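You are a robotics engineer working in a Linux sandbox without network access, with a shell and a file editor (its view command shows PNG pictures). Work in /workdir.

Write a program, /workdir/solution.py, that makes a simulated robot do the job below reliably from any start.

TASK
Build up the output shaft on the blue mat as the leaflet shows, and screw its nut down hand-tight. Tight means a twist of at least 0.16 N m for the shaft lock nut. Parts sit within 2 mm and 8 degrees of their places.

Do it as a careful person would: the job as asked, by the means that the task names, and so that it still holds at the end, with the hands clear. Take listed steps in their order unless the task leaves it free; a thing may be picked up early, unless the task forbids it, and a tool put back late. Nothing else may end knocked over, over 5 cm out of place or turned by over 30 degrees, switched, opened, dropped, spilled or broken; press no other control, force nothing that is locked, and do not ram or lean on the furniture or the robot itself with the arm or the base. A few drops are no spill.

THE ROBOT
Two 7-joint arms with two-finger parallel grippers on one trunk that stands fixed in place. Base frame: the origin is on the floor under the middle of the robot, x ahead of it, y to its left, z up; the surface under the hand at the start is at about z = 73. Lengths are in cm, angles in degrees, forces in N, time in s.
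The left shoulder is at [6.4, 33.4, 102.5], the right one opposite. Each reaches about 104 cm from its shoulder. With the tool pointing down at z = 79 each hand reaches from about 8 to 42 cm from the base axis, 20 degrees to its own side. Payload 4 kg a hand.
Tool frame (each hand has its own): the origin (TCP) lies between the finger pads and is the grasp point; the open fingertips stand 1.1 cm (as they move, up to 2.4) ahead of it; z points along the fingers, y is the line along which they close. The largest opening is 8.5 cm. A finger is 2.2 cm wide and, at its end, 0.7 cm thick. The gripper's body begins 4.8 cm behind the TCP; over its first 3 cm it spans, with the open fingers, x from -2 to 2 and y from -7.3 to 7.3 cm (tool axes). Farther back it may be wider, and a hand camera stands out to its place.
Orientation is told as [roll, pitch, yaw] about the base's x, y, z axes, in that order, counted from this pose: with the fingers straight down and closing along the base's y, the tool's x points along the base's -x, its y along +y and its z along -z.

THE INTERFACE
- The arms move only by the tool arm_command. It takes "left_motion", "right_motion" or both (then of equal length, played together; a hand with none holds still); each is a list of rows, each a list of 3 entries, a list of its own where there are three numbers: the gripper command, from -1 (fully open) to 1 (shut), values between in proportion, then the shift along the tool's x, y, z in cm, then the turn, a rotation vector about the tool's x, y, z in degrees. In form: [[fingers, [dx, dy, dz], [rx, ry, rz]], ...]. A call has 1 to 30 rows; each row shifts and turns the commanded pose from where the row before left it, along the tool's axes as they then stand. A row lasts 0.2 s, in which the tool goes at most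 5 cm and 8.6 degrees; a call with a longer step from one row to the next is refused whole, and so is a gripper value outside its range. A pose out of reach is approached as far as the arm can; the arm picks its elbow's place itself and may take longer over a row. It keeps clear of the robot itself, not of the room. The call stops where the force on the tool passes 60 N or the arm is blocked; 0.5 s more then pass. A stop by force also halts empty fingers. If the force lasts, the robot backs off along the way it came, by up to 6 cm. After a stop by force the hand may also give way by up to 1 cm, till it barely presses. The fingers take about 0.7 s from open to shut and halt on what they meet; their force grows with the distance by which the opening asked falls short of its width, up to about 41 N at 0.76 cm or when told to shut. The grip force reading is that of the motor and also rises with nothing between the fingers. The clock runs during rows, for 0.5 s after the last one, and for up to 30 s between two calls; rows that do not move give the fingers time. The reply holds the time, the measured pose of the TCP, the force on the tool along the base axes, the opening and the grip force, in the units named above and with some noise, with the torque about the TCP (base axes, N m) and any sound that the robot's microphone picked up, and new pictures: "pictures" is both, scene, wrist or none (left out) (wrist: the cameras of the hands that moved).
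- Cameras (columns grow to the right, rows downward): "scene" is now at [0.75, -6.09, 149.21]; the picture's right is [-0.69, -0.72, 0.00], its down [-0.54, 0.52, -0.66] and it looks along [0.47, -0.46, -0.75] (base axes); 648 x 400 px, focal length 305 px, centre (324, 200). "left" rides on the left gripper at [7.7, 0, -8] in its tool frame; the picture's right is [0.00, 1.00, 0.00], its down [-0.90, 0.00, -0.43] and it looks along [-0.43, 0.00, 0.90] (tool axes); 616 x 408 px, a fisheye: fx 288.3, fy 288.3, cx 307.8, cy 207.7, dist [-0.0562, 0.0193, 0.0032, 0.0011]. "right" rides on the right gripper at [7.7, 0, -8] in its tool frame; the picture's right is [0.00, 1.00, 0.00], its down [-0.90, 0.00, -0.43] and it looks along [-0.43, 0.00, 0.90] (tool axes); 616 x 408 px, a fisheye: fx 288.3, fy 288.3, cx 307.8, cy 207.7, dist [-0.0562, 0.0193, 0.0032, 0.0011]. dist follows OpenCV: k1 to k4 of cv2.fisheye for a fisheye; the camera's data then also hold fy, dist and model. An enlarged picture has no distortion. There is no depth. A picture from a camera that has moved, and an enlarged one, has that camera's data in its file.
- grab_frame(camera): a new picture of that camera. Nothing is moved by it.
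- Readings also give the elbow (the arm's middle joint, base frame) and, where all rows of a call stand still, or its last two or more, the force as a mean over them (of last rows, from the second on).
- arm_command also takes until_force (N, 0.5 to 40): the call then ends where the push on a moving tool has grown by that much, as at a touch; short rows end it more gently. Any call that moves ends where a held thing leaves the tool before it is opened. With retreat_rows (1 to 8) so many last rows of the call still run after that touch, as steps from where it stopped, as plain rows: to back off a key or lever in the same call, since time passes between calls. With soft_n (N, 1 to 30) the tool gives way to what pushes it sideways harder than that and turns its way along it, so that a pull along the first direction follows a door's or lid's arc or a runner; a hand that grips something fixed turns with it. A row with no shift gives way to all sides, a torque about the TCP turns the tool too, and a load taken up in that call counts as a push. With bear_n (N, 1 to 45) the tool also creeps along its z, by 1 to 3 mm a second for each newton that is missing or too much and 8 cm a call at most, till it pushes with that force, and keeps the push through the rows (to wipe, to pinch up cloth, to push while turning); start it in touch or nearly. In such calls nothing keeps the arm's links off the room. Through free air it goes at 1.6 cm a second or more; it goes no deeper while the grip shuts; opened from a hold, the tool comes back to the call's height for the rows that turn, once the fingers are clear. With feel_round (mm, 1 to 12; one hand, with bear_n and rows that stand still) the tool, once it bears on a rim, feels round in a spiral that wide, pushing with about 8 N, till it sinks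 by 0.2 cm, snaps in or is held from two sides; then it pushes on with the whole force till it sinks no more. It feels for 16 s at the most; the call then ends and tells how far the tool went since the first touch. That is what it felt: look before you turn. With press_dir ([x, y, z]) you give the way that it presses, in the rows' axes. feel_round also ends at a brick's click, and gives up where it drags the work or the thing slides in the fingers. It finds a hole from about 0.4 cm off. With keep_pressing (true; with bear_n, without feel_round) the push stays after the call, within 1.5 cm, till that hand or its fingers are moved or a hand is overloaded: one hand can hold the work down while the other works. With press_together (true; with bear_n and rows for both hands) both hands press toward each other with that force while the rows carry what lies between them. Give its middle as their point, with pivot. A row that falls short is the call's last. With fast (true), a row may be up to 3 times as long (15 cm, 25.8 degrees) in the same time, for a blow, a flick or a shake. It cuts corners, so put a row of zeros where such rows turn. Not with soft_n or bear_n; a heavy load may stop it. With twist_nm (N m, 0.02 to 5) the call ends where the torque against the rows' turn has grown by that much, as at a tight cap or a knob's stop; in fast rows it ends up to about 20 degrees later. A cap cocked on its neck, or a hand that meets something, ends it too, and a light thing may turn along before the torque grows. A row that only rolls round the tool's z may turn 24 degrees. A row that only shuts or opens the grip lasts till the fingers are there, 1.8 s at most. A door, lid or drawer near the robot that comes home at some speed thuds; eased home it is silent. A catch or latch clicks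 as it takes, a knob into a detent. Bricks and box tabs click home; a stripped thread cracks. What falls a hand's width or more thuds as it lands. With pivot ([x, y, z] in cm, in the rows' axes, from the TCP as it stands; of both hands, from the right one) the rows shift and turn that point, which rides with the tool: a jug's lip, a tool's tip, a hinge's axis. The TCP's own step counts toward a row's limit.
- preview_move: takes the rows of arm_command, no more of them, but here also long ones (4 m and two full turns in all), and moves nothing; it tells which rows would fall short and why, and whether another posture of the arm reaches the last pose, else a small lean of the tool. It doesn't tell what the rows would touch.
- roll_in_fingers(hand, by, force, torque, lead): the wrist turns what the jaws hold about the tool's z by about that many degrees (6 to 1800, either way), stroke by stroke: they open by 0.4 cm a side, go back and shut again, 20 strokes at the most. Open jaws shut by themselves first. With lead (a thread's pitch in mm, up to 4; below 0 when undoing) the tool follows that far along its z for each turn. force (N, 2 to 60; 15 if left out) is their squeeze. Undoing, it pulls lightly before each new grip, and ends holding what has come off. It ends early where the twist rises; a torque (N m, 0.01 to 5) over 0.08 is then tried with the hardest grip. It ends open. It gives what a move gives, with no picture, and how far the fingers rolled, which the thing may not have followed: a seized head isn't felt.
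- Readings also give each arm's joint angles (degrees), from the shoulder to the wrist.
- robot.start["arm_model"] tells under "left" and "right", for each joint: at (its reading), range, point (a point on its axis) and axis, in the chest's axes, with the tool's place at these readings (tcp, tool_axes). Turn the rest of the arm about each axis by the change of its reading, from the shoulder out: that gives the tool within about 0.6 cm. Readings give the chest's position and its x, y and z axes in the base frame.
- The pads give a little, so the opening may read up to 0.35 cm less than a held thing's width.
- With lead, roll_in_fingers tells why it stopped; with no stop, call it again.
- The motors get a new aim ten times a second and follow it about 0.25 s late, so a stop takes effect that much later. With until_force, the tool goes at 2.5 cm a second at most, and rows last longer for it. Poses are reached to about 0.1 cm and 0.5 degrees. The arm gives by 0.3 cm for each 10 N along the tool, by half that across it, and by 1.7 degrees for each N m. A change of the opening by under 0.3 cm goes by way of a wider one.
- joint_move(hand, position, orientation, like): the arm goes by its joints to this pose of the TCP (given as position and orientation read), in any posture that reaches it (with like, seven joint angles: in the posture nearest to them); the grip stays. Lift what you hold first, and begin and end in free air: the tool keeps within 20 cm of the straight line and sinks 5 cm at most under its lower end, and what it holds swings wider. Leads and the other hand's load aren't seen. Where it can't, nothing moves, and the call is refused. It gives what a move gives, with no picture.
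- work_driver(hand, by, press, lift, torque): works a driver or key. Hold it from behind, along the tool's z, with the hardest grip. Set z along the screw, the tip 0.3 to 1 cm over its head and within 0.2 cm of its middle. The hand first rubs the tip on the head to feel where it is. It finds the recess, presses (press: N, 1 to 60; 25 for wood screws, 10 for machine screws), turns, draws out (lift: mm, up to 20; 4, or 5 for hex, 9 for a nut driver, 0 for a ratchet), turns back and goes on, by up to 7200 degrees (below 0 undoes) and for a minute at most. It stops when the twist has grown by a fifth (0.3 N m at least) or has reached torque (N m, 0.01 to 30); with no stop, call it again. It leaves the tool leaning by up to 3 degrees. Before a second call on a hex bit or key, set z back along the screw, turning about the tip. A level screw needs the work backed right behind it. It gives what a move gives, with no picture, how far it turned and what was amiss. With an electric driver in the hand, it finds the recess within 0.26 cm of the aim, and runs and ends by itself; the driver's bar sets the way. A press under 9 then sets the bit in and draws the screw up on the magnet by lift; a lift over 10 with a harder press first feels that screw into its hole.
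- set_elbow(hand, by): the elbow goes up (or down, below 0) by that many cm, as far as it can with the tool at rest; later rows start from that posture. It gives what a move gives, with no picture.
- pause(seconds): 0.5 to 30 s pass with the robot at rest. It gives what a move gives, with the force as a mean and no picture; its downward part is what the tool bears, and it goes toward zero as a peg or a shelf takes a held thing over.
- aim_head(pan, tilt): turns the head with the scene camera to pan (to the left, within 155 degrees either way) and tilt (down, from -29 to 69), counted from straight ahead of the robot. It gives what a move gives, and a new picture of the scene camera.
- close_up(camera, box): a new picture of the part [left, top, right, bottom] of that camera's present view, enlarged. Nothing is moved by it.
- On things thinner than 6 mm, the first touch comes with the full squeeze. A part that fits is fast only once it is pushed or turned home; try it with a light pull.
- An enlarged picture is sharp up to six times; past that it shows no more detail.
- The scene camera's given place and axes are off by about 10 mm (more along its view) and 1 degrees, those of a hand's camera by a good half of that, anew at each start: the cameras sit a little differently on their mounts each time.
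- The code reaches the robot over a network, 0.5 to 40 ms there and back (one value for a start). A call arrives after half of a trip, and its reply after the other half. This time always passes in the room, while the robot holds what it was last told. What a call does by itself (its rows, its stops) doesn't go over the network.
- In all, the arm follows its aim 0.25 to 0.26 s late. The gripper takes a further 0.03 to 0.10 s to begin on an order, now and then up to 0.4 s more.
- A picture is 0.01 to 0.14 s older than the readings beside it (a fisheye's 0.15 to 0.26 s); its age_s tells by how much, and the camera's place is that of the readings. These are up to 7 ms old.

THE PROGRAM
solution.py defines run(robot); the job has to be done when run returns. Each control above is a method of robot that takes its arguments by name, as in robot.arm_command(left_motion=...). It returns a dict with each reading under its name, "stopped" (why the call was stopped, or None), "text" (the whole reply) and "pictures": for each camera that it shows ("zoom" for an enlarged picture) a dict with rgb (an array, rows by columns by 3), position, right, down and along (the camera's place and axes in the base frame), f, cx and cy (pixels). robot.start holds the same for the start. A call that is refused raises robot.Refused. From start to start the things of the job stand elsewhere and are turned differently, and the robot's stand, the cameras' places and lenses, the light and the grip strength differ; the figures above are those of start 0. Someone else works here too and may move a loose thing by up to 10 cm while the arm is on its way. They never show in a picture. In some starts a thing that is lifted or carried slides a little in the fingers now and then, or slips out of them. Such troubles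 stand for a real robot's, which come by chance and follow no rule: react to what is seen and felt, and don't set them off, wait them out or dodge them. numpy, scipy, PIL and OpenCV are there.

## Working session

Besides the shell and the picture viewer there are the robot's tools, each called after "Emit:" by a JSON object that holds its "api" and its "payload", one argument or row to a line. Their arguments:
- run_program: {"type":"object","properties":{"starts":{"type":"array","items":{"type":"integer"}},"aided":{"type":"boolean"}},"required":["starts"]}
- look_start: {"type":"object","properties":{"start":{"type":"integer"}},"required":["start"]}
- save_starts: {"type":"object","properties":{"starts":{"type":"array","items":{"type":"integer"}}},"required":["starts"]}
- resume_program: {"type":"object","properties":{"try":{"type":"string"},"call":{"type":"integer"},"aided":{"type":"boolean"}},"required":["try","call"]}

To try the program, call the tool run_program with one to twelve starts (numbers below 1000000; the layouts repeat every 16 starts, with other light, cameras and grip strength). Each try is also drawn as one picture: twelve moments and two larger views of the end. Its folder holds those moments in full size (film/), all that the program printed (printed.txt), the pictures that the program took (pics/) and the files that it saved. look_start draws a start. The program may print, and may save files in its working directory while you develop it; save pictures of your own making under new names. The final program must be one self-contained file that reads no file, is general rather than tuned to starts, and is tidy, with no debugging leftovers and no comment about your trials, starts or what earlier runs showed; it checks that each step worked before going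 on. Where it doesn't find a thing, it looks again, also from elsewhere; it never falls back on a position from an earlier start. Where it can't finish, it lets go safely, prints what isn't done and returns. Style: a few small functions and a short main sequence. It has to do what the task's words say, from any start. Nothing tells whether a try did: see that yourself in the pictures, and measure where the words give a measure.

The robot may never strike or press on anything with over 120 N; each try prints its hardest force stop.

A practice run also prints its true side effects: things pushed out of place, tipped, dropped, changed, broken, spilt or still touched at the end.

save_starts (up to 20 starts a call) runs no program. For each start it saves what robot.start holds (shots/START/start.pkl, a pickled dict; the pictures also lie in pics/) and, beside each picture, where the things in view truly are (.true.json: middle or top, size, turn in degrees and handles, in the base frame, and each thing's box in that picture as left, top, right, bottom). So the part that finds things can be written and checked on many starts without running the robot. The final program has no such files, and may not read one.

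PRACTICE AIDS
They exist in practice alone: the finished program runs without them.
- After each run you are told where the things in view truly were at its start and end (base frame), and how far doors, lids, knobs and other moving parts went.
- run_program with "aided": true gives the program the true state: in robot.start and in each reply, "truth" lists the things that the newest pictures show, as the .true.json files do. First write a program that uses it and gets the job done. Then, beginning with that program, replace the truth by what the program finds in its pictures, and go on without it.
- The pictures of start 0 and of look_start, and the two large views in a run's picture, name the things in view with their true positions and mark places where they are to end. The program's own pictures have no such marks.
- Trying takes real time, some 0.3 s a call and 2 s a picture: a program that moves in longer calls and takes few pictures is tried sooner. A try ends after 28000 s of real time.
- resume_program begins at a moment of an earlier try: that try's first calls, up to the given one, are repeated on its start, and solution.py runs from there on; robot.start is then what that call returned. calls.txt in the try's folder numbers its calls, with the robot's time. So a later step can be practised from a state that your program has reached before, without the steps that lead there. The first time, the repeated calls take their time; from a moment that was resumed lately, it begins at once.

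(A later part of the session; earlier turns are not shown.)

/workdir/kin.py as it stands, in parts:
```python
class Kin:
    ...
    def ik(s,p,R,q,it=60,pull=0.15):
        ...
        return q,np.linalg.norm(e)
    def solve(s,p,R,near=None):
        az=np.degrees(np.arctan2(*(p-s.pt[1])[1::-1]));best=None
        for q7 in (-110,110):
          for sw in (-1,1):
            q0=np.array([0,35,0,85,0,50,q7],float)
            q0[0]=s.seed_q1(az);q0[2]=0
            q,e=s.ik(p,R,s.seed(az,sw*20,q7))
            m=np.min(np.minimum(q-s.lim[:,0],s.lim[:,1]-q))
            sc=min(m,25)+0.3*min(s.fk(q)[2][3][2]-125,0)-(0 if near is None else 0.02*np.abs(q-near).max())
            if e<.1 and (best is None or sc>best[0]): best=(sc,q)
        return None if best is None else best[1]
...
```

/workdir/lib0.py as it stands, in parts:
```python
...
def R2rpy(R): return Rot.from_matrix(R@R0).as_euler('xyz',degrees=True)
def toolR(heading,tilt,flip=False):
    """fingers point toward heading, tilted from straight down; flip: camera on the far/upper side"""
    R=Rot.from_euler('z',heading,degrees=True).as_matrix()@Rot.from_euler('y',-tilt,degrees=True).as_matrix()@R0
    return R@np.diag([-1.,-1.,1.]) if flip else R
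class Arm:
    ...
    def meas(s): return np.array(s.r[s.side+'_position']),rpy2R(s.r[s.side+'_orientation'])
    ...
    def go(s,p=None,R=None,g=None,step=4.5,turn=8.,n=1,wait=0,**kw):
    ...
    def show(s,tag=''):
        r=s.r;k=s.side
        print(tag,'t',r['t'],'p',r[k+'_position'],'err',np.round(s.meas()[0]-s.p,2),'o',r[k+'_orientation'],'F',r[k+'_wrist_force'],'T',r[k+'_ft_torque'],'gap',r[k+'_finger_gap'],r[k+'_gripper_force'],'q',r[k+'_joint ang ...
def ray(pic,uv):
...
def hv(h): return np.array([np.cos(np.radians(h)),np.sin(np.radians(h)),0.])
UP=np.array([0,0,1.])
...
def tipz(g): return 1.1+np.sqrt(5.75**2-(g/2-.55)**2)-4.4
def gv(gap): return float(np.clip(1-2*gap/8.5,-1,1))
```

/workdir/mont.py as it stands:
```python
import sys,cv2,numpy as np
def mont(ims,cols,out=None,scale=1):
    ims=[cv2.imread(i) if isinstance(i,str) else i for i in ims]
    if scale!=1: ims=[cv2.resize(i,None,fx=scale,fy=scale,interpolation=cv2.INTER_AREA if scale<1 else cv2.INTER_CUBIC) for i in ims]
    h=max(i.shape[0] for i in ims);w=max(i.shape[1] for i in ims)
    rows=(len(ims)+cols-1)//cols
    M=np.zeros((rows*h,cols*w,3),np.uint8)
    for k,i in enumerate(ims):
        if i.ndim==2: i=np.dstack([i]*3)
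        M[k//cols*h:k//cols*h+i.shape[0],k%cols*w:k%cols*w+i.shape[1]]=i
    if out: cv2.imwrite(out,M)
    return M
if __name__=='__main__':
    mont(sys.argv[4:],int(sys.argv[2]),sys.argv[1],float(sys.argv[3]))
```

View /workdir/v/a.png

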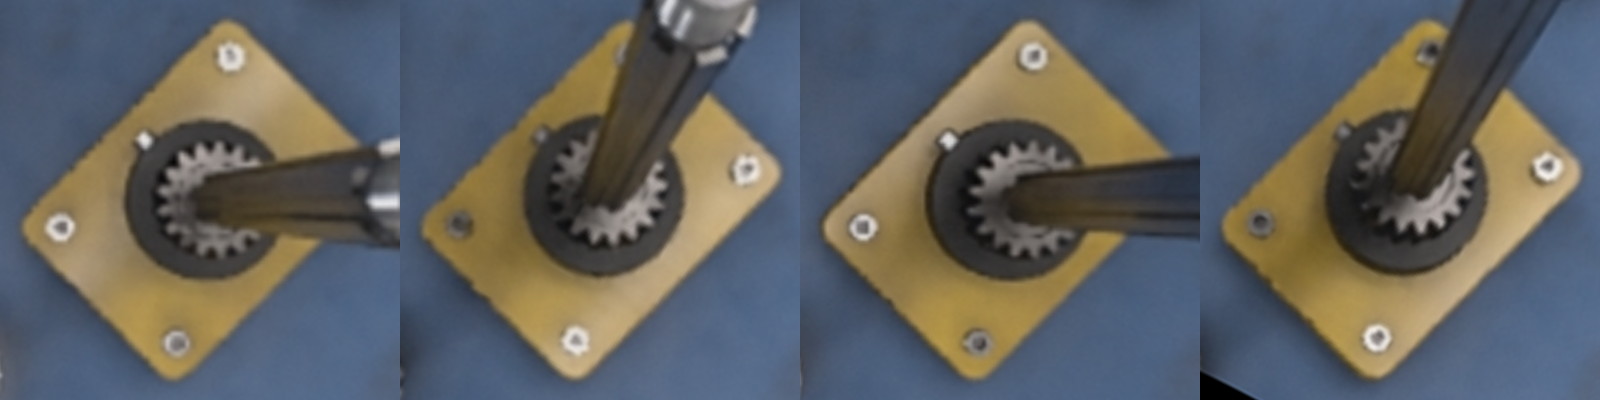

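```bash
cd /workdir; cat > exp1.py <<'E'
PARTS={'cone':('shaft bearing cone',4.3,1.7),'bronze':('bronze thrust ring',4.0,.8),'cage':('needle cage',2.7,2.2),'red':('red-marked gear',6.0,2.2),
'brass':('brass synchro ring',4.9,.8),'hub':('dark synchro hub',4.2,1.6),'sleeve':('grooved shift sleeve',5.8,1.6),'blue':('blue-marked gear',5.5,2.2),
'black':('wide black distance ring',3.6,.8),'green':('green-marked gear',5.1,1.4),'collar':('bright distance collar',2.7,1.1),'yellow':('yellow-marked gear',4.6,1.4),'white':('white-marked gear',4.1,1.4)}
TILT=42;MAT=73.
def spheres(g):
    s=[(8.2,0,-9.1,1.9),(0,0,-11,4.2),(0,0,-16,4.2),(0,0,-21,4.2),(0,0,-26,4.5),(0,0,-31,5),(-4.2,0,-10,2.2)]
    for k in (-1,1): s+=[(5.5,3*k,-15.5,2.2),(0,k*(g/2+.3),tipz(g)-1,1.1),(0,k*(g/2+.8),-1.2,1.4),(0,k*(g/2+1.3),-4,2),(0,4*k,-7.5,2.2)]
    return np.array(s)
def clearance(p,R,g,obst,S,H):
    s=spheres(g);c=p+s[:,:3]@R.T;r=s[:,3];best=9
    for x,y,rad,top in obst:
        dh=np.hypot(c[:,0]-x,c[:,1]-y)-rad;dv=c[:,2]-top
        best=min(best,(np.where(dv>0,np.hypot(np.maximum(dh,0),dv),dh)-r).min())
    f=(c-S)@hv(H);l=(c-S)@hv(H+90)
    d=np.maximum((13+np.clip(c[:,2]-MAT,0,40)*.577-f)*.866,np.abs(l-4)-21)
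    return min(best,(d-r).min())
def margin(K,q): return np.min(np.minimum(q-K.lim[:,0],K.lim[:,1]-q))
def grip_pose(c,h,od,lift=.12,back=0.):
    R=toolR(h,TILT);return np.array([c[0],c[1],MAT+lift])+hv(h)*back-R@[1.1,0,tipz(od)],R
def plan(K,c,od,obst,S,H,hs=None):
    out=[]
    for h in (np.arange(H-120,H+121,15) if hs is None else hs):
        p,R=grip_pose(c,h,od);cl=clearance(p,R,od+1.2,obst,S,H)
        if cl<.3: continue
        q=K.solve(p,R)
        if q is None: continue
        q2,e=K.ik(np.r_[p[:2],104],R,q,30)
        if e>.1: continue
        out.append((min(cl,1.5)*10+min(margin(K,q),margin(K,q2),20),h,cl,q2))
    return max(out,key=lambda o:o[0])
def jm(A,p,R,q):
    A.r=A.robot.joint_move(hand=A.side,position=[float(x) for x in p],orientation=R2rpy(R).tolist(),like=q.tolist());A.p,A.R=np.array(p,float),R
def trim(A,p,R,n=2):
    for _ in range(n):
        pm,Rm=A.meas();e=p-pm;er=Rot.from_matrix(R@Rm.T)
        if np.abs(e).max()<.02 and er.magnitude()<.003: break
        A.go(A.p+e,er.as_matrix()@A.R);A.show('   trim %s'%np.round(A.meas()[0]-p,2))
def F(A): return np.array(A.r[A.side+'_wrist_force'])
def pick(A,K,c,od,obst,S,H,hs=None,lift=.12):
    sc,h,cl,q=plan(K,c,od,obst,S,H,hs);print('pick heading',h,'clear',round(cl,1),'score',round(sc,1),q.round())
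    p,R=grip_pose(c,h,od,lift);jm(A,np.r_[p[:2],104],R,q)
    A.go(p+UP*3,g=gv(od+1.2));trim(A,p+UP*3,R);A.go(A.p-UP*3,step=1,until_force=8);trim(A,p,R,1);A.show('down')
    A.go(g=1.,wait=4);A.show('shut')
    pm,Rm=A.meas();hold=Rm.T@(np.array([c[0],c[1],MAT])-pm)
    A.go(A.p+UP*4,step=2);A.robot.close_up(camera=A.side,box=[188,150,428,390])
    A.go(np.r_[A.p[:2],104]);A.show('lifted')
    return hold,h
def put(A,K,hold,h,T,seat):
    R=toolR(h,TILT);p=np.r_[T[:2],T[2]+.5]-R@hold
    q=K.solve(p-UP*18,R);q,e=K.ik(np.r_[p[:2],104],R,q,30);jm(A,np.r_[p[:2],104],R,q)
    A.go(p);trim(A,p,R);A.robot.close_up(camera=A.side,box=[188,150,428,390])
    def bottom(): pm,Rm=A.meas();return np.round(pm+Rm@hold-np.r_[T[:2],0],2)
    for z in (93.,max(seat+2.5,85),seat+2.5,seat-.6):
        if z>=bottom()[2]-.2: continue
        A.go(A.p+UP*(z-bottom()[2]),step=.5 if z>seat else .2,until_force=8);A.show(' ring at %s'%bottom())
        if A.r['stopped']: break
    A.r=A.robot.pause(seconds=.5);A.show(' rest %s'%bottom())
    A.robot.close_up(camera=A.side,box=[188,150,428,390])
    return bottom()[2]
def release(A,h):
    A.go(g=gv(A.r[A.side+'_finger_gap']+1.5),wait=3);A.go(A.p-hv(h)*6+UP*1);A.robot.close_up(camera=A.side,box=[218,170,398,350]);A.go(np.r_[A.p[:2],104])
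    print('truth',[(t['name'],t['centre'],t['tilt'],t['yaw']) for t in A.r.get('truth',[]) if np.hypot(t['centre'][0]-47.7,t['centre'][1]+50.5)<3])
E
cat > body.py <<'E'
def run(robot):
    A=Arm(robot,'right');K=Kin(robot.start,'right');T=np.array([47.716,-50.537,95.776]);H=-44
    L=Arm(robot,'left');L.go([35,15,112])
    things=list(robot.start['truth'])
    seat=76.
    for k,rise in (('cone',1.7),('bronze',.8),('cage',0),('red',1.4),('brass',.8)):
        nm,od,ht=PARTS[k];t=[t for t in things if t['name']==nm][0];things.remove(t)
        obst=[(*u['centre'][:2],u['size'][0]/2,u['foot_top_z'][1]) for u in things]+[(*T[:2],3,97),(*T[:2],7.5,74.6),(60.3,-43.2,1.6,74.3)]
        print('=====',k)
        hold,h=pick(A,K,t['centre'],od,obst,T,H)
        z=put(A,K,hold,30,T,seat);release(A,30);seat=(z if k=='cone' else seat)+rise
E
cat lib0.py kin.py exp1.py body.py > solution.py
```

```text
(no output)
```

Emit:
{"api": "run_program", "payload": {
  "starts": [0],
  "aided": true
}}

```text
start 0: the program crashed; ended at 20 s after 12 calls; force stops 0; side effects: os low bearing is still touched; picture: runs/007_start0/film.png
truly, at the start (base frame, cm): shaft bearing cone middle [61.8, -34.3, 73.8], turned 142.0 degrees; bronze thrust ring middle [28.0, -70.6, 73.4], turned -176.0 degrees; needle cage middle [60.3, -19.9, 74.1], turned 5.0 degrees; red-marked gear middle [53.6, -39.2, 74.1], turned 154.0 degrees; brass synchro ring middle [25.9, -59.8, 73.4], turned -11.0 degrees; dark synchro hub middle [53.4, -25.3, 73.8], turned 172.0 degrees; grooved shift sleeve middle [36.8, -57.5, 73.8], turned 128.0 degrees; needle cage middle [40.4, -74.4, 74.1], turned -164.0 degrees; brass synchro ring middle [72.4, -32.8, 73.4], turned -133.0 degrees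; blue-marked gear middle [36.1, -44.7, 74.1], turned 10.0 degrees; wide black distance ring middle [66.8, -40.1, 73.4], turned 47.0 degrees; green-marked gear middle [29.2, -50.3, 73.7], turned -45.0 degrees; bright distance collar middle [34.3, -65.8, 73.5], turned 123.0 degrees; yellow-marked gear middle [44.9, -33.7, 73.7], turned -40.0 degrees; white-marked gear middle [65.9, -25.8, 73.7], turned 36.0 degrees; shaft bearing cone middle [42.9, -65.4, 73.8], turned 77.0 degrees
truly, at the end (base frame, cm): shaft bearing cone middle [61.7, -34.4, 102.4], turned 143.0 degrees; bronze thrust ring middle [28.0, -70.6, 73.4], turned -176.0 degrees; needle cage middle [60.3, -19.9, 74.1], turned 5.0 degrees; red-marked gear middle [53.6, -39.2, 74.1], turned 154.0 degrees; brass synchro ring middle [25.9, -59.8, 73.4], turned -11.0 degrees; dark synchro hub middle [53.4, -25.3, 73.8], turned 172.0 degrees; grooved shift sleeve middle [36.8, -57.5, 73.8], turned 128.0 degrees; needle cage middle [40.4, -74.4, 74.1], turned -164.0 degrees; brass synchro ring middle [72.4, -32.8, 73.4], turned -133.0 degrees; blue-marked gear middle [36.1, -44.7, 74.1], turned 10.0 degrees; wide black distance ring middle [66.8, -40.1, 73.4], turned 47.0 degrees; green-marked gear middle [29.2, -50.3, 73.7], turned -45.0 degrees; bright distance collar middle [34.3, -65.8, 73.5], turned 123.0 degrees; yellow-marked gear middle [44.9, -33.7, 73.7], turned -40.0 degrees; white-marked gear middle [65.9, -25.8, 73.7], turned 36.0 degrees; shaft bearing cone middle [42.9, -65.4, 73.8], turned 77.0 degrees
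===== cone
pick heading -14 clear 1.5 score 35.0 [ -41.   23.  -64.  109. -109.  -41.  -77.]
   trim [0.02 0.02 0.08] t 12.0 p [61.17, -34.12, 78.59] err [-0.23  0.02 -0.02] o [-0.2, -42.0, -14.2] F [0.1, -0.7, -0.7] T [0.03, 0.0, -0.02] gap 5.53 0.1 q [-22.3, 54.3, -41.2, 123.7, -47.6, -52.3, -135.3]
   trim [ 0.13 -0.02 -0.02] t 12.7 p [61.28, -34.16, 78.49] err [-0.1  -0.01 -0.03] o [0.4, -42.3, -14.0] F [-1.2, -0.2, -0.5] T [0.03, -0.01, -0.03] gap 5.53 0.1 q [-23.0, 54.6, -41.4, 124.0, -46.0, -52.2, -135.8]
   trim [0.03 0.05 0.02] t 15.1 p [61.18, -34.09, 75.53] err [-0.07  0.03  0.11] o [-0.2, -42.0, -14.1] F [0.9, 0.0, 0.6] T [0.02, 0.0, 0.02] gap 5.53 0.1 q [-21.5, 59.4, -39.9, 123.3, -43.2, -55.6, -137.9]
down t 15.1 p [61.18, -34.09, 75.53] err [-0.07  0.03  0.11] o [-0.2, -42.0, -14.1] F [0.9, 0.0, 0.6] T [0.02, 0.0, 0.02] gap 5.53 0.1 q [-21.5, 59.4, -39.9, 123.3, -43.2, -55.6, -137.9]
shut t 17.1 p [61.18, -34.08, 75.55] err [-0.07  0.04  0.13] o [-0.2, -42.0, -14.1] F [0.3, 0.2, 0.1] T [0.0, -0.02, 0.02] gap 4.24 40.1 q [-21.5, 59.3, -39.9, 123.3, -43.2, -55.5, -137.9]
lifted t 19.8 p [61.19, -34.26, 104.07] err [-0.06 -0.14  0.07] o [-0.1, -41.9, -14.2] F [-0.9, -0.1, -0.4] T [0.02, -0.01, 0.02] gap 4.24 39.9 q [-40.3, 22.6, -61.8, 108.6, -110.3, -40.0, -75.9]
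Traceback (most recent call last):
  File "solution.py", line 203, in run
    z=put(A,K,hold,30,T,seat);release(A,30);seat=(z if k=='cone' else seat)+rise
  File "solution.py", line 180, in put
    q=K.solve(p-UP*18,R);q,e=K.ik(np.r_[p[:2],104],R,q,30);jm(A,np.r_[p[:2],104],R,q)
                                                           ~~^^^^^^^^^^^^^^^^^^^^^^^^
  File "solution.py", line 162, in jm
    A.r=A.robot.joint_move(hand=A.side,position=[float(x) for x in p],orientation=R2rpy(R).tolist(),like=q.tolist());A.p,A.R=np.array(p,float),R
        ~~~~~~~~~~~~~~~~~~^^^^^^^^^^^^^^^^^^^^^^^^^^^^^^^^^^^^^^^^^^^^^^^^^^^^^^^^^^^^^^^^^^^^^^^^^^^^^^^^^^^^^^^^^^
Refused: it found no way there; nothing moved
```

```bash
cd /workdir; cut -c1-200 runs/007_start0/printed.txt | sed 's/ q \[.*//' | head -70; P=runs/007_start0/pics; python3 mont.py v/a.png 4 .75 $(ls $P/*zoom.png)
```

```text
===== cone
pick heading -14 clear 1.5 score 35.0 [ -41.   23.  -64.  109. -109.  -41.  -77.]
   trim [0.02 0.02 0.08] t 12.0 p [61.17, -34.12, 78.59] err [-0.23  0.02 -0.02] o [-0.2, -42.0, -14.2] F [0.1, -0.7, -0.7] T [0.03, 0.0, -0.02] gap 5.53 0.1
   trim [ 0.13 -0.02 -0.02] t 12.7 p [61.28, -34.16, 78.49] err [-0.1  -0.01 -0.03] o [0.4, -42.3, -14.0] F [-1.2, -0.2, -0.5] T [0.03, -0.01, -0.03] gap 5.53 0.1
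   trim [0.03 0.05 0.02] t 15.1 p [61.18, -34.09, 75.53] err [-0.07  0.03  0.11] o [-0.2, -42.0, -14.1] F [0.9, 0.0, 0.6] T [0.02, 0.0, 0.02] gap 5.53 0.1
down t 15.1 p [61.18, -34.09, 75.53] err [-0.07  0.03  0.11] o [-0.2, -42.0, -14.1] F [0.9, 0.0, 0.6] T [0.02, 0.0, 0.02] gap 5.53 0.1
shut t 17.1 p [61.18, -34.08, 75.55] err [-0.07  0.04  0.13] o [-0.2, -42.0, -14.1] F [0.3, 0.2, 0.1] T [0.0, -0.02, 0.02] gap 4.24 40.1
lifted t 19.8 p [61.19, -34.26, 104.07] err [-0.06 -0.14  0.07] o [-0.1, -41.9, -14.2] F [-0.9, -0.1, -0.4] T [0.02, -0.01, 0.02] gap 4.24 39.9
Traceback (most recent call last):
  File "solution.py", line 203, in run
    z=put(A,K,hold,30,T,seat);release(A,30);seat=(z if k=='cone' else seat)+rise
  File "solution.py", line 180, in put
    q=K.solve(p-UP*18,R);q,e=K.ik(np.r_[p[:2],104],R,q,30);jm(A,np.r_[p[:2],104],R,q)
                                                           ~~^^^^^^^^^^^^^^^^^^^^^^^^
  File "solution.py", line 162, in jm
    A.r=A.robot.joint_move(hand=A.side,position=[float(x) for x in p],orientation=R2rpy(R).tolist(),like=q.tolist());A.p,A.R=np.array(p,float),R
        ~~~~~~~~~~~~~~~~~~^^^^^^^^^^^^^^^^^^^^^^^^^^^^^^^^^^^^^^^^^^^^^^^^^^^^^^^^^^^^^^^^^^^^^^^^^^^^^^^^^^^^^^^^^^
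Refused: it found no way there; nothing moved
```

View /workdir/v/a.png

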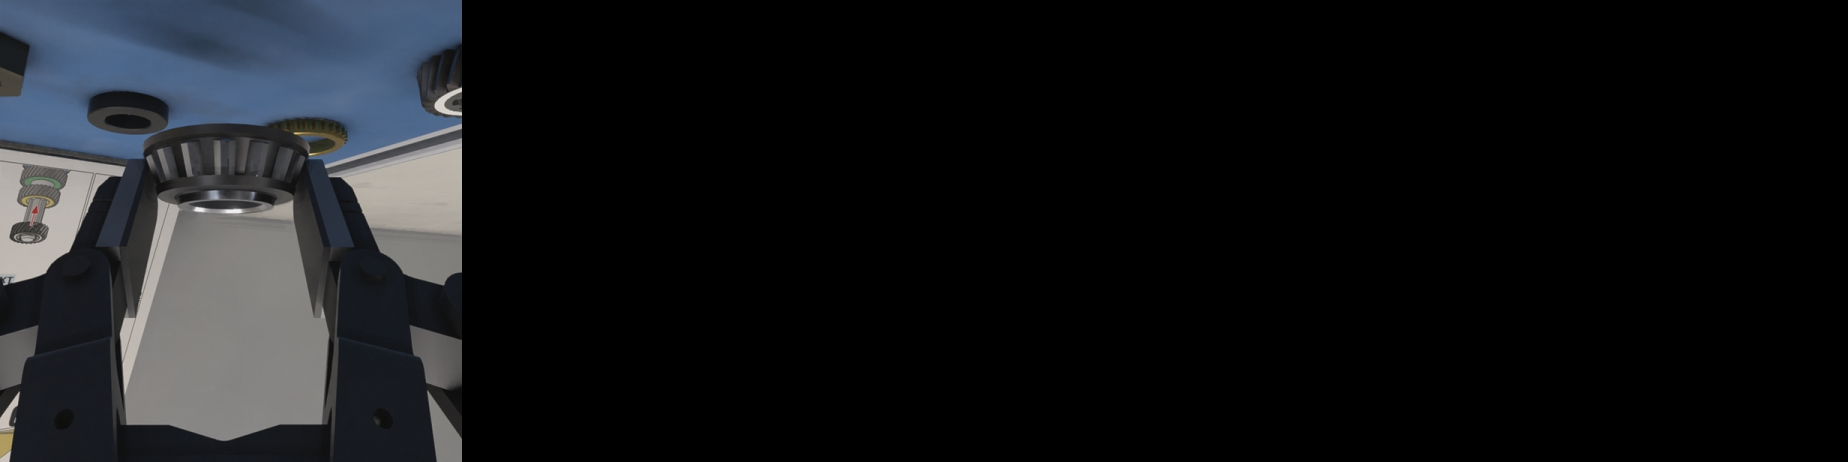

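```bash
cd /workdir; cat > body.py <<'E'
def run(robot):
    A=Arm(robot,'right');K=Kin(robot.start,'right');T=np.array([47.716,-50.537,95.776]);H=-44
    L=Arm(robot,'left');L.go([35,15,112])
    R=toolR(30,42);p=np.r_[T[:2]-hv(30)[:2]*3,104]
    q,e=K.ik(p,R,[-15,18,40,110,-55,65,-67]);jm(A,p,R,q)
    def rep(tag):
        pm,Rm=A.meas();print('%-14s'%tag,A.r['t'],np.round(pm-A.p,2),np.degrees(Rot.from_matrix(Rm@A.R.T).as_rotvec()).round(1),A.r['right_joint angles'])
    rep('jm');A.r=robot.pause(seconds=1);rep('pause')
    for i in range(2): A.go(wait=1);rep('still')
    A.go(p-UP*5);rep('down5');A.r=robot.pause(seconds=1);rep('pause');A.go(wait=1);rep('still');A.go(wait=4);rep('still4')
    for d in ([.05,0,0],[.05,0,0],[.1,0,0],[-.1,0,0],[0,.1,0],[0,.1,0],[0,-.2,0],[0,0,-.1],[0,0,-.3],[0,0,-.3]):
        A.go(A.p+d);rep(str(d))
    A.go(p);rep('up');A.go(p-UP*5,step=.5);rep('slow down');A.go(p-UP*10,step=.5);rep('slow down');A.go(p-UP*15,step=.5,until_force=10);rep('slow down uf')
    A.go(p-UP*16,step=.1);rep('v slow');A.go(p-UP*17,step=.1);rep('v slow')
    for d in ([0,0,0],[.1,0,0],[0,.1,0],[0,0,-1],[0,0,-2]):
        try: jm(A,A.p+d,R,np.array(A.r['right_joint angles']));rep('jm'+str(d))
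        except robot.Refused as e: print(e)
    A.go(A.p-UP*1,step=.2);rep('slow');A.go(A.p-UP*1,step=.2);rep('slow')
    print(A.r['text'])
E
cat lib0.py kin.py exp1.py body.py > solution.py
```

```text
(no output)
```

Emit:
{"api": "run_program", "payload": {
  "starts": [0],
  "aided": true
}}

```text
start 0: the program ran to its end; ended at 43 s after 32 calls; force stops 0; side effects: none; picture: runs/008_start0/film.png
truly, at the start (base frame, cm): shaft bearing cone middle [61.8, -34.3, 73.8], turned 142.0 degrees; bronze thrust ring middle [28.0, -70.6, 73.4], turned -176.0 degrees; needle cage middle [60.3, -19.9, 74.1], turned 5.0 degrees; red-marked gear middle [53.6, -39.2, 74.1], turned 154.0 degrees; brass synchro ring middle [25.9, -59.8, 73.4], turned -11.0 degrees; dark synchro hub middle [53.4, -25.3, 73.8], turned 172.0 degrees; grooved shift sleeve middle [36.8, -57.5, 73.8], turned 128.0 degrees; needle cage middle [40.4, -74.4, 74.1], turned -164.0 degrees; brass synchro ring middle [72.4, -32.8, 73.4], turned -133.0 degrees; blue-marked gear middle [36.1, -44.7, 74.1], turned 10.0 degrees; wide black distance ring middle [66.8, -40.1, 73.4], turned 47.0 degrees; green-marked gear middle [29.2, -50.3, 73.7], turned -45.0 degrees; bright distance collar middle [34.3, -65.8, 73.5], turned 123.0 degrees; yellow-marked gear middle [44.9, -33.7, 73.7], turned -40.0 degrees; white-marked gear middle [65.9, -25.8, 73.7], turned 36.0 degrees; shaft bearing cone middle [42.9, -65.4, 73.8], turned 77.0 degrees
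truly, at the end (base frame, cm): shaft bearing cone middle [61.8, -34.3, 73.8], turned 142.0 degrees; bronze thrust ring middle [28.0, -70.6, 73.4], turned -176.0 degrees; needle cage middle [60.3, -19.9, 74.1], turned 5.0 degrees; red-marked gear middle [53.6, -39.2, 74.1], turned 154.0 degrees; brass synchro ring middle [25.9, -59.8, 73.4], turned -11.0 degrees; dark synchro hub middle [53.4, -25.3, 73.8], turned 172.0 degrees; grooved shift sleeve middle [36.8, -57.5, 73.8], turned 128.0 degrees; needle cage middle [40.4, -74.4, 74.1], turned -164.0 degrees; brass synchro ring middle [72.4, -32.8, 73.4], turned -133.0 degrees; blue-marked gear middle [36.1, -44.7, 74.1], turned 10.0 degrees; wide black distance ring middle [66.8, -40.1, 73.4], turned 47.0 degrees; green-marked gear middle [29.2, -50.3, 73.7], turned -45.0 degrees; bright distance collar middle [34.3, -65.8, 73.5], turned 123.0 degrees; yellow-marked gear middle [44.9, -33.7, 73.7], turned -40.0 degrees; white-marked gear middle [65.9, -25.8, 73.7], turned 36.0 degrees; shaft bearing cone middle [42.9, -65.4, 73.8], turned 77.0 degrees
2]
[0, -0.2, 0]   20.5 [-0.05  0.04  0.03] [0.3 0.1 0.2] [-25.7, 19.5, 37.0, 114.5, -60.1, 68.4, -55.2]
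[0, 0, -0.1]   21.2 [-0.03  0.03 -0.01] [0.3 0.1 0.2] [-25.7, 19.7, 37.0, 114.6, -60.2, 68.3, -55.0]
[0, 0, -0.3]   21.9 [-0.01  0.04  0.04] [0.3 0.1 0.2] [-25.9, 20.0, 36.9, 114.8, -60.5, 68.1, -54.4]
[0, 0, -0.3]   22.6 [-0.01  0.02  0.04] [0.3 0.1 0.3] [-26.0, 20.3, 36.8, 115.1, -60.9, 67.9, -53.8]
up             23.6 [-0.05  0.13  0.15] [0.1 0.1 0. ] [-23.6, 14.2, 38.0, 109.6, -54.6, 71.6, -64.8]
slow down      26.1 [0.02 0.01 0.04] [0.2 0.  0.1] [-26.0, 19.4, 36.7, 114.5, -60.0, 68.1, -55.3]
slow down      28.6 [0.03 0.03 0.06] [0.2 0.  0. ] [-28.4, 25.1, 34.8, 118.6, -66.1, 65.3, -45.6]
slow down uf   31.1 [-0.03  0.13  0.16] [0.2 0.  0.1] [-30.7, 31.5, 32.4, 121.7, -72.7, 63.0, -35.7]
v slow         33.6 [-0.08  0.01  0.12] [0.2 0.  0.1] [-31.4, 33.0, 31.9, 122.0, -74.1, 62.8, -33.7]
v slow         36.1 [-0.02 -0.05  0.1 ] [ 0.2 -0.   0. ] [-31.8, 34.5, 31.4, 122.3, -75.5, 62.6, -31.8]
jm[0, 0, 0]    36.9 [ 0.03  0.05 -0.03] [0.2 0.  0.1] [-31.8, 34.7, 31.3, 122.4, -75.8, 62.4, -31.6]
jm[0.1, 0, 0]  37.6 [ 0.   -0.01 -0.02] [0.2 0.  0.1] [-31.8, 34.7, 31.3, 122.2, -75.8, 62.5, -31.7]
jm[0, 0.1, 0]  38.4 [ 0.02  0.01 -0.01] [0.2 0.  0.1] [-31.7, 34.7, 31.2, 122.4, -75.9, 62.3, -31.6]
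jm[0, 0, -1]   39.2 [ 0.04 -0.01  0.  ] [0.2 0.  0.1] [-33.1, 35.8, 29.2, 122.7, -77.0, 61.2, -30.0]
jm[0, 0, -2]   40.1 [-0.02  0.01 -0.05] [0.2 0.  0.1] [-34.0, 38.8, 28.2, 123.3, -79.9, 60.8, -26.0]
slow           41.6 [0.02 0.03 0.05] [0.2 0.  0.1] [-34.3, 40.2, 27.7, 123.5, -81.3, 60.6, -24.3]
slow           43.1 [ 0.03 -0.   -0.01] [0.2 0.  0. ] [-34.7, 41.8, 27.2, 123.6, -82.8, 60.4, -22.4]
t: 43.1
left_position: [34.92, 15.07, 112.18]
left_orientation: [0.0, 0.0, 0.0]
left_wrist_force: [0.4, 0.8, 0.3]
left_ft_torque: [0.0, 0.0, -0.02]
left_finger_gap: 8.54
left_gripper_force: 0.0
left_joint angles: [34.5, 3.5, 3.2, 89.0, -0.2, 87.5, 148.6]
left_elbow: [8.47, 32.08, 144.52]
right_position: [45.25, -51.94, 81.99]
right_orientation: [0.3, -42.1, 29.8]
right_wrist_force: [-0.2, 0.3, -0.4]
right_ft_torque: [-0.01, 0.01, 0.01]
right_finger_gap: 8.51
right_gripper_force: 0.1
right_joint angles: [-34.7, 41.8, 27.2, 123.6, -82.8, 60.4, -22.4]
right_elbow: [29.27, -49.8, 133.71]
right joints allow a turn about the tool's z of: [150.0, -200.0]
chest position: [0.0, -0.0, 102.46]
chest axes: [[1.0, 0.0, 0.0], [0.0, 1.0, 0.0], [0.0, 0.0, 1.0]]
head pan, tilt: [-43.8, 48.9]
```

```bash
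cd /workdir; head -32 runs/008_start0/printed.txt
```

```text
jm             7.2 [ 0.07 -0.02  0.03] [0.3 0.1 0.2] [-22.0, 15.0, 40.5, 109.4, -55.4, 72.7, -63.9]
pause          8.7 [ 0.07 -0.    0.04] [0.3 0.1 0.2] [-22.0, 15.0, 40.5, 109.4, -55.4, 72.7, -63.9]
still          9.6 [ 0.07 -0.    0.03] [0.3 0.1 0.2] [-22.0, 15.0, 40.5, 109.4, -55.4, 72.7, -63.9]
still          10.5 [ 0.07 -0.    0.03] [0.3 0.1 0.2] [-22.0, 15.0, 40.5, 109.4, -55.4, 72.7, -63.9]
down5          11.6 [-0.17 -0.04  0.02] [0.3 0.1 0.2] [-26.0, 19.5, 37.1, 114.6, -60.0, 68.6, -54.9]
pause          13.1 [-0.15 -0.04  0.06] [0.3 0.1 0.2] [-25.9, 19.5, 37.2, 114.6, -59.9, 68.5, -54.9]
still          14.0 [-0.15 -0.04  0.05] [0.3 0.1 0.2] [-25.9, 19.5, 37.2, 114.6, -59.9, 68.5, -54.9]
still4         15.5 [-0.15 -0.04  0.05] [0.3 0.1 0.2] [-25.9, 19.5, 37.1, 114.6, -59.9, 68.5, -54.9]
[0.05, 0, 0]   16.2 [-0.01 -0.03  0.02] [0.3 0.1 0.3] [-25.8, 19.6, 37.1, 114.4, -60.0, 68.5, -55.1]
[0.05, 0, 0]   16.9 [-0.07 -0.03  0.02] [0.3 0.1 0.2] [-25.8, 19.6, 37.1, 114.4, -60.0, 68.5, -55.1]
[0.1, 0, 0]    17.6 [-0.04 -0.01  0.03] [0.3 0.1 0.3] [-25.7, 19.7, 37.0, 114.3, -60.1, 68.4, -55.2]
[-0.1, 0, 0]   18.4 [-0.05  0.04  0.02] [0.3 0.1 0.2] [-25.7, 19.5, 37.0, 114.5, -60.1, 68.3, -55.1]
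[0, 0.1, 0]    19.1 [-0.04 -0.06  0.03] [0.3 0.1 0.3] [-25.7, 19.5, 37.0, 114.5, -60.1, 68.4, -55.2]
[0, 0.1, 0]    19.8 [-0.03 -0.    0.01] [0.3 0.1 0.3] [-25.5, 19.4, 37.0, 114.7, -60.1, 68.2, -55.2]
[0, -0.2, 0]   20.5 [-0.05  0.04  0.03] [0.3 0.1 0.2] [-25.7, 19.5, 37.0, 114.5, -60.1, 68.4, -55.2]
[0, 0, -0.1]   21.2 [-0.03  0.03 -0.01] [0.3 0.1 0.2] [-25.7, 19.7, 37.0, 114.6, -60.2, 68.3, -55.0]
[0, 0, -0.3]   21.9 [-0.01  0.04  0.04] [0.3 0.1 0.2] [-25.9, 20.0, 36.9, 114.8, -60.5, 68.1, -54.4]
[0, 0, -0.3]   22.6 [-0.01  0.02  0.04] [0.3 0.1 0.3] [-26.0, 20.3, 36.8, 115.1, -60.9, 67.9, -53.8]
up             23.6 [-0.05  0.13  0.15] [0.1 0.1 0. ] [-23.6, 14.2, 38.0, 109.6, -54.6, 71.6, -64.8]
slow down      26.1 [0.02 0.01 0.04] [0.2 0.  0.1] [-26.0, 19.4, 36.7, 114.5, -60.0, 68.1, -55.3]
slow down      28.6 [0.03 0.03 0.06] [0.2 0.  0. ] [-28.4, 25.1, 34.8, 118.6, -66.1, 65.3, -45.6]
slow down uf   31.1 [-0.03  0.13  0.16] [0.2 0.  0.1] [-30.7, 31.5, 32.4, 121.7, -72.7, 63.0, -35.7]
v slow         33.6 [-0.08  0.01  0.12] [0.2 0.  0.1] [-31.4, 33.0, 31.9, 122.0, -74.1, 62.8, -33.7]
v slow         36.1 [-0.02 -0.05  0.1 ] [ 0.2 -0.   0. ] [-31.8, 34.5, 31.4, 122.3, -75.5, 62.6, -31.8]
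jm[0, 0, 0]    36.9 [ 0.03  0.05 -0.03] [0.2 0.  0.1] [-31.8, 34.7, 31.3, 122.4, -75.8, 62.4, -31.6]
jm[0.1, 0, 0]  37.6 [ 0.   -0.01 -0.02] [0.2 0.  0.1] [-31.8, 34.7, 31.3, 122.2, -75.8, 62.5, -31.7]
jm[0, 0.1, 0]  38.4 [ 0.02  0.01 -0.01] [0.2 0.  0.1] [-31.7, 34.7, 31.2, 122.4, -75.9, 62.3, -31.6]
jm[0, 0, -1]   39.2 [ 0.04 -0.01  0.  ] [0.2 0.  0.1] [-33.1, 35.8, 29.2, 122.7, -77.0, 61.2, -30.0]
jm[0, 0, -2]   40.1 [-0.02  0.01 -0.05] [0.2 0.  0.1] [-34.0, 38.8, 28.2, 123.3, -79.9, 60.8, -26.0]
slow           41.6 [0.02 0.03 0.05] [0.2 0.  0.1] [-34.3, 40.2, 27.7, 123.5, -81.3, 60.6, -24.3]
slow           43.1 [ 0.03 -0.   -0.01] [0.2 0.  0. ] [-34.7, 41.8, 27.2, 123.6, -82.8, 60.4, -22.4]
t: 43.1
```

```bash
cd /workdir; python3 - <<'E'
s=open('kin.py').read()
s=s.replace("def solve(s,p,R,near=None):","def solve(s,p,R,near=None,fam=None):").replace("for q7 in (-110,110):","for q7 in ((-110,110) if fam is None else (110*fam,)):")
s=s.replace("if e<.1 and (best","if e<.1 and q[5]>12 and q[6]*q7>-2000 and (best")
open('kin.py','w').write(s)
s=open('exp1.py').read()
s=s.replace('''def trim(A,p,R,n=2):
    for _ in range(n):
        pm,Rm=A.meas();e=p-pm;er=Rot.from_matrix(R@Rm.T)
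        if np.abs(e).max()<.02 and er.magnitude()<.003: break
        A.go(A.p+e,er.as_matrix()@A.R);A.show('   trim %s'%np.round(A.meas()[0]-p,2))
''','''def Q(A): return np.array(A.r[A.side+'_joint angles'])
def trim(A,p,R,n=2): jm(A,p,R,Q(A))
def travel(A,K,p,R,q):
    try: jm(A,p,R,q)
    except A.robot.Refused as e:
        print('via',e)
        for pp,RR,qq in ((A.p,A.R,Q(A)),(p,R,q)):
            Rv=toolR(np.degrees(np.arctan2(-RR[1,0],-RR[0,0])),0);qv,e=K.ik(pp,Rv,qq);jm(A,pp,Rv,qv)
        jm(A,p,R,q)
''')
s=s.replace("jm(A,np.r_[p[:2],104],R,q)","travel(A,K,np.r_[p[:2],104],R,q)")
s=s.replace("q=K.solve(p-UP*18,R)","q=K.solve(p-UP*18,R,fam=np.sign(Q(A)[6]))")
s=s.replace("A.go(A.p-UP*3,step=1,until_force=8);trim(A,p,R,1)","A.go(A.p-UP*2.7,step=1,until_force=8);trim(A,p,R,1)")
open('exp1.py','w').write(s)
E
cat > body.py <<'E'
def run(robot):
    A=Arm(robot,'right');K=Kin(robot.start,'right');T=np.array([47.716,-50.537,95.776]);H=-44
    L=Arm(robot,'left');L.go([35,15,112])
    things=list(robot.start['truth'])
    seat=76.
    for k,rise in (('cone',1.7),('bronze',.8),('cage',0),('red',1.4),('brass',.8)):
        nm,od,ht=PARTS[k];t=[t for t in things if t['name']==nm][0];things.remove(t)
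        obst=[(*u['centre'][:2],u['size'][0]/2,u['foot_top_z'][1]) for u in things]+[(*T[:2],3,97),(*T[:2],7.5,74.6),(60.3,-43.2,1.6,74.3)]
        print('=====',k)
        hold,h=pick(A,K,t['centre'],od,obst,T,H)
        h=30 if Q(A)[6]<0 else -110
        z=put(A,K,hold,h,T,seat);release(A,h);seat=(z if k=='cone' else seat)+rise
E
cat lib0.py kin.py exp1.py body.py > solution.py
```

```text
(no output)
```

Emit:
{"api": "run_program", "payload": {
  "starts": [0],
  "aided": true
}}

```text
start 0: the program ran to its end; ended at 175 s after 116 calls; force stops 0; side effects: none; picture: runs/009_start0/film.png
truly, at the start (base frame, cm): shaft bearing cone middle [61.8, -34.3, 73.8], turned 142.0 degrees; bronze thrust ring middle [28.0, -70.6, 73.4], turned -176.0 degrees; needle cage middle [60.3, -19.9, 74.1], turned 5.0 degrees; red-marked gear middle [53.6, -39.2, 74.1], turned 154.0 degrees; brass synchro ring middle [25.9, -59.8, 73.4], turned -11.0 degrees; dark synchro hub middle [53.4, -25.3, 73.8], turned 172.0 degrees; grooved shift sleeve middle [36.8, -57.5, 73.8], turned 128.0 degrees; needle cage middle [40.4, -74.4, 74.1], turned -164.0 degrees; brass synchro ring middle [72.4, -32.8, 73.4], turned -133.0 degrees; blue-marked gear middle [36.1, -44.7, 74.1], turned 10.0 degrees; wide black distance ring middle [66.8, -40.1, 73.4], turned 47.0 degrees; green-marked gear middle [29.2, -50.3, 73.7], turned -45.0 degrees; bright distance collar middle [34.3, -65.8, 73.5], turned 123.0 degrees; yellow-marked gear middle [44.9, -33.7, 73.7], turned -40.0 degrees; white-marked gear middle [65.9, -25.8, 73.7], turned 36.0 degrees; shaft bearing cone middle [42.9, -65.4, 73.8], turned 77.0 degrees
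truly, at the end (base frame, cm): shaft bearing cone middle [47.8, -50.5, 77.8], turned 97.0 degrees; bronze thrust ring middle [47.8, -50.5, 79.1], turned -147.0 degrees; needle cage middle [47.7, -50.5, 80.6], turned -31.0 degrees; red-marked gear middle [47.7, -50.6, 81.3], turned 163.0 degrees; brass synchro ring middle [47.7, -50.6, 82.0], turned -16.0 degrees; dark synchro hub middle [53.4, -25.3, 73.8], turned 172.0 degrees; grooved shift sleeve middle [36.8, -57.5, 73.8], turned 128.0 degrees; needle cage middle [40.4, -74.4, 74.1], turned -164.0 degrees; brass synchro ring middle [72.4, -32.8, 73.4], turned -133.0 degrees; blue-marked gear middle [36.1, -44.7, 74.1], turned 10.0 degrees; wide black distance ring middle [66.8, -40.1, 73.4], turned 47.0 degrees; green-marked gear middle [29.2, -50.3, 73.7], turned -45.0 degrees; bright distance collar middle [34.3, -65.8, 73.5], turned 123.0 degrees; yellow-marked gear middle [44.9, -33.7, 73.7], turned -40.0 degrees; white-marked gear middle [65.9, -25.8, 73.7], turned 36.0 degrees; shaft bearing cone middle [42.9, -65.4, 73.8], turned 77.0 degrees
0.03, 0.0] gap 6.0 40.7 q [12.8, 47.7, 16.2, 97.8, 33.0, 56.8, 46.3]
truth [('shaft bearing cone', [47.8, -50.5, 77.8], 0, 97.0), ('bronze thrust ring', [47.8, -50.5, 79.1], 0, -147.0), ('needle cage', [47.7, -50.6, 80.6], 0, -31.0), ('red-marked gear', [47.7, -50.6, 81.3], 4, 163.0)]
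===== brass
pick heading 31 clear 4.7 score 35.0 [-102.   16.  -18.  105.  -33.   81.  -53.]
down t 151.9 p [25.32, -60.13, 75.48] err [-0.06 -0.02  0.04] o [0.2, -42.0, 31.0] F [-0.7, 0.1, -0.8] T [-0.02, 0.01, -0.01] gap 6.14 0.1 q [-97.0, 51.4, -13.0, 119.3, -42.7, 40.3, -21.8]
shut t 153.9 p [25.32, -60.13, 75.49] err [-0.06 -0.02  0.05] o [0.2, -42.0, 31.0] F [-0.6, 0.1, 3.1] T [0.02, 0.01, -0.04] gap 4.76 40.9 q [-97.0, 51.4, -13.0, 119.2, -42.7, 40.4, -21.8]
lifted t 156.5 p [25.35, -60.05, 104.17] err [-0.03  0.06  0.17] o [0.2, -41.9, 31.0] F [0.7, -0.5, 0.2] T [0.05, 0.02, 0.02] gap 4.76 40.5 q [-94.7, 15.2, -8.9, 105.5, -34.5, 82.8, -51.5]
 ring at [-4.000e-02 -4.000e-02  9.292e+01] t 162.2 p [47.08, -50.88, 95.41] err [-0.05 -0.03 -0.06] o [-0.4, -42.0, 30.3] F [0.1, -0.4, -1.1] T [0.02, 0.0, -0.03] gap 4.76 41.4 q [-67.5, 23.2, -21.9, 115.9, -50.1, 44.3, -64.4]
 ring at [-1.0e-02  5.0e-02  8.5e+01] t 165.9 p [47.11, -50.79, 87.49] err [-0.02  0.06 -0.06] o [-0.3, -42.0, 30.2] F [-0.6, 0.1, -0.8] T [-0.02, 0.01, 0.03] gap 4.76 40.2 q [-68.7, 34.3, -24.7, 120.7, -58.9, 32.5, -48.8]
 ring at [-4.000e-02 -1.000e-02  8.344e+01] t 167.3 p [47.08, -50.85, 85.93] err [-0.05 -0.   -0.02] o [-0.3, -42.0, 30.2] F [1.1, 0.1, -0.2] T [-0.02, -0.04, 0.03] gap 4.76 41.0 q [-69.2, 36.9, -25.5, 121.2, -60.9, 30.2, -45.3]
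STOP stopped in row 9 (right hand): the force on the tool changed by as much as was asked; the commanded pose now lies on the row's line, as far along as the tool got
 ring at [7.000e-02 1.000e-02 8.226e+01] t 169.6 p [47.18, -50.83, 84.75] err [0. 0. 0.] o [-0.5, -42.1, 30.4] F [0.3, 0.0, -0.3] T [0.0, 0.02, -0.01] gap 4.76 40.6 q [-69.6, 38.9, -26.3, 121.4, -62.7, 28.4, -42.4]
 rest [0.000e+00 5.000e-02 8.229e+01] t 170.6 p [47.13, -50.8, 84.78] err [-0.05  0.03  0.03] o [0.0, -42.0, 30.0] F [0.9, -0.4, -0.2] T [0.0, -0.07, -0.03] gap 4.76 40.4 q [-69.2, 38.8, -25.9, 121.3, -62.1, 28.9, -43.3]
truth [('shaft bearing cone', [47.8, -50.5, 77.8], 0, 97.0), ('bronze thrust ring', [47.8, -50.5, 79.1], 0, -147.0), ('needle cage', [47.7, -50.5, 80.6], 0, -31.0), ('red-marked gear', [47.7, -50.6, 81.3], 4, 163.0), ('brass synchro ring', [47.7, -50.6, 82.0], 4, -16.0)]
```

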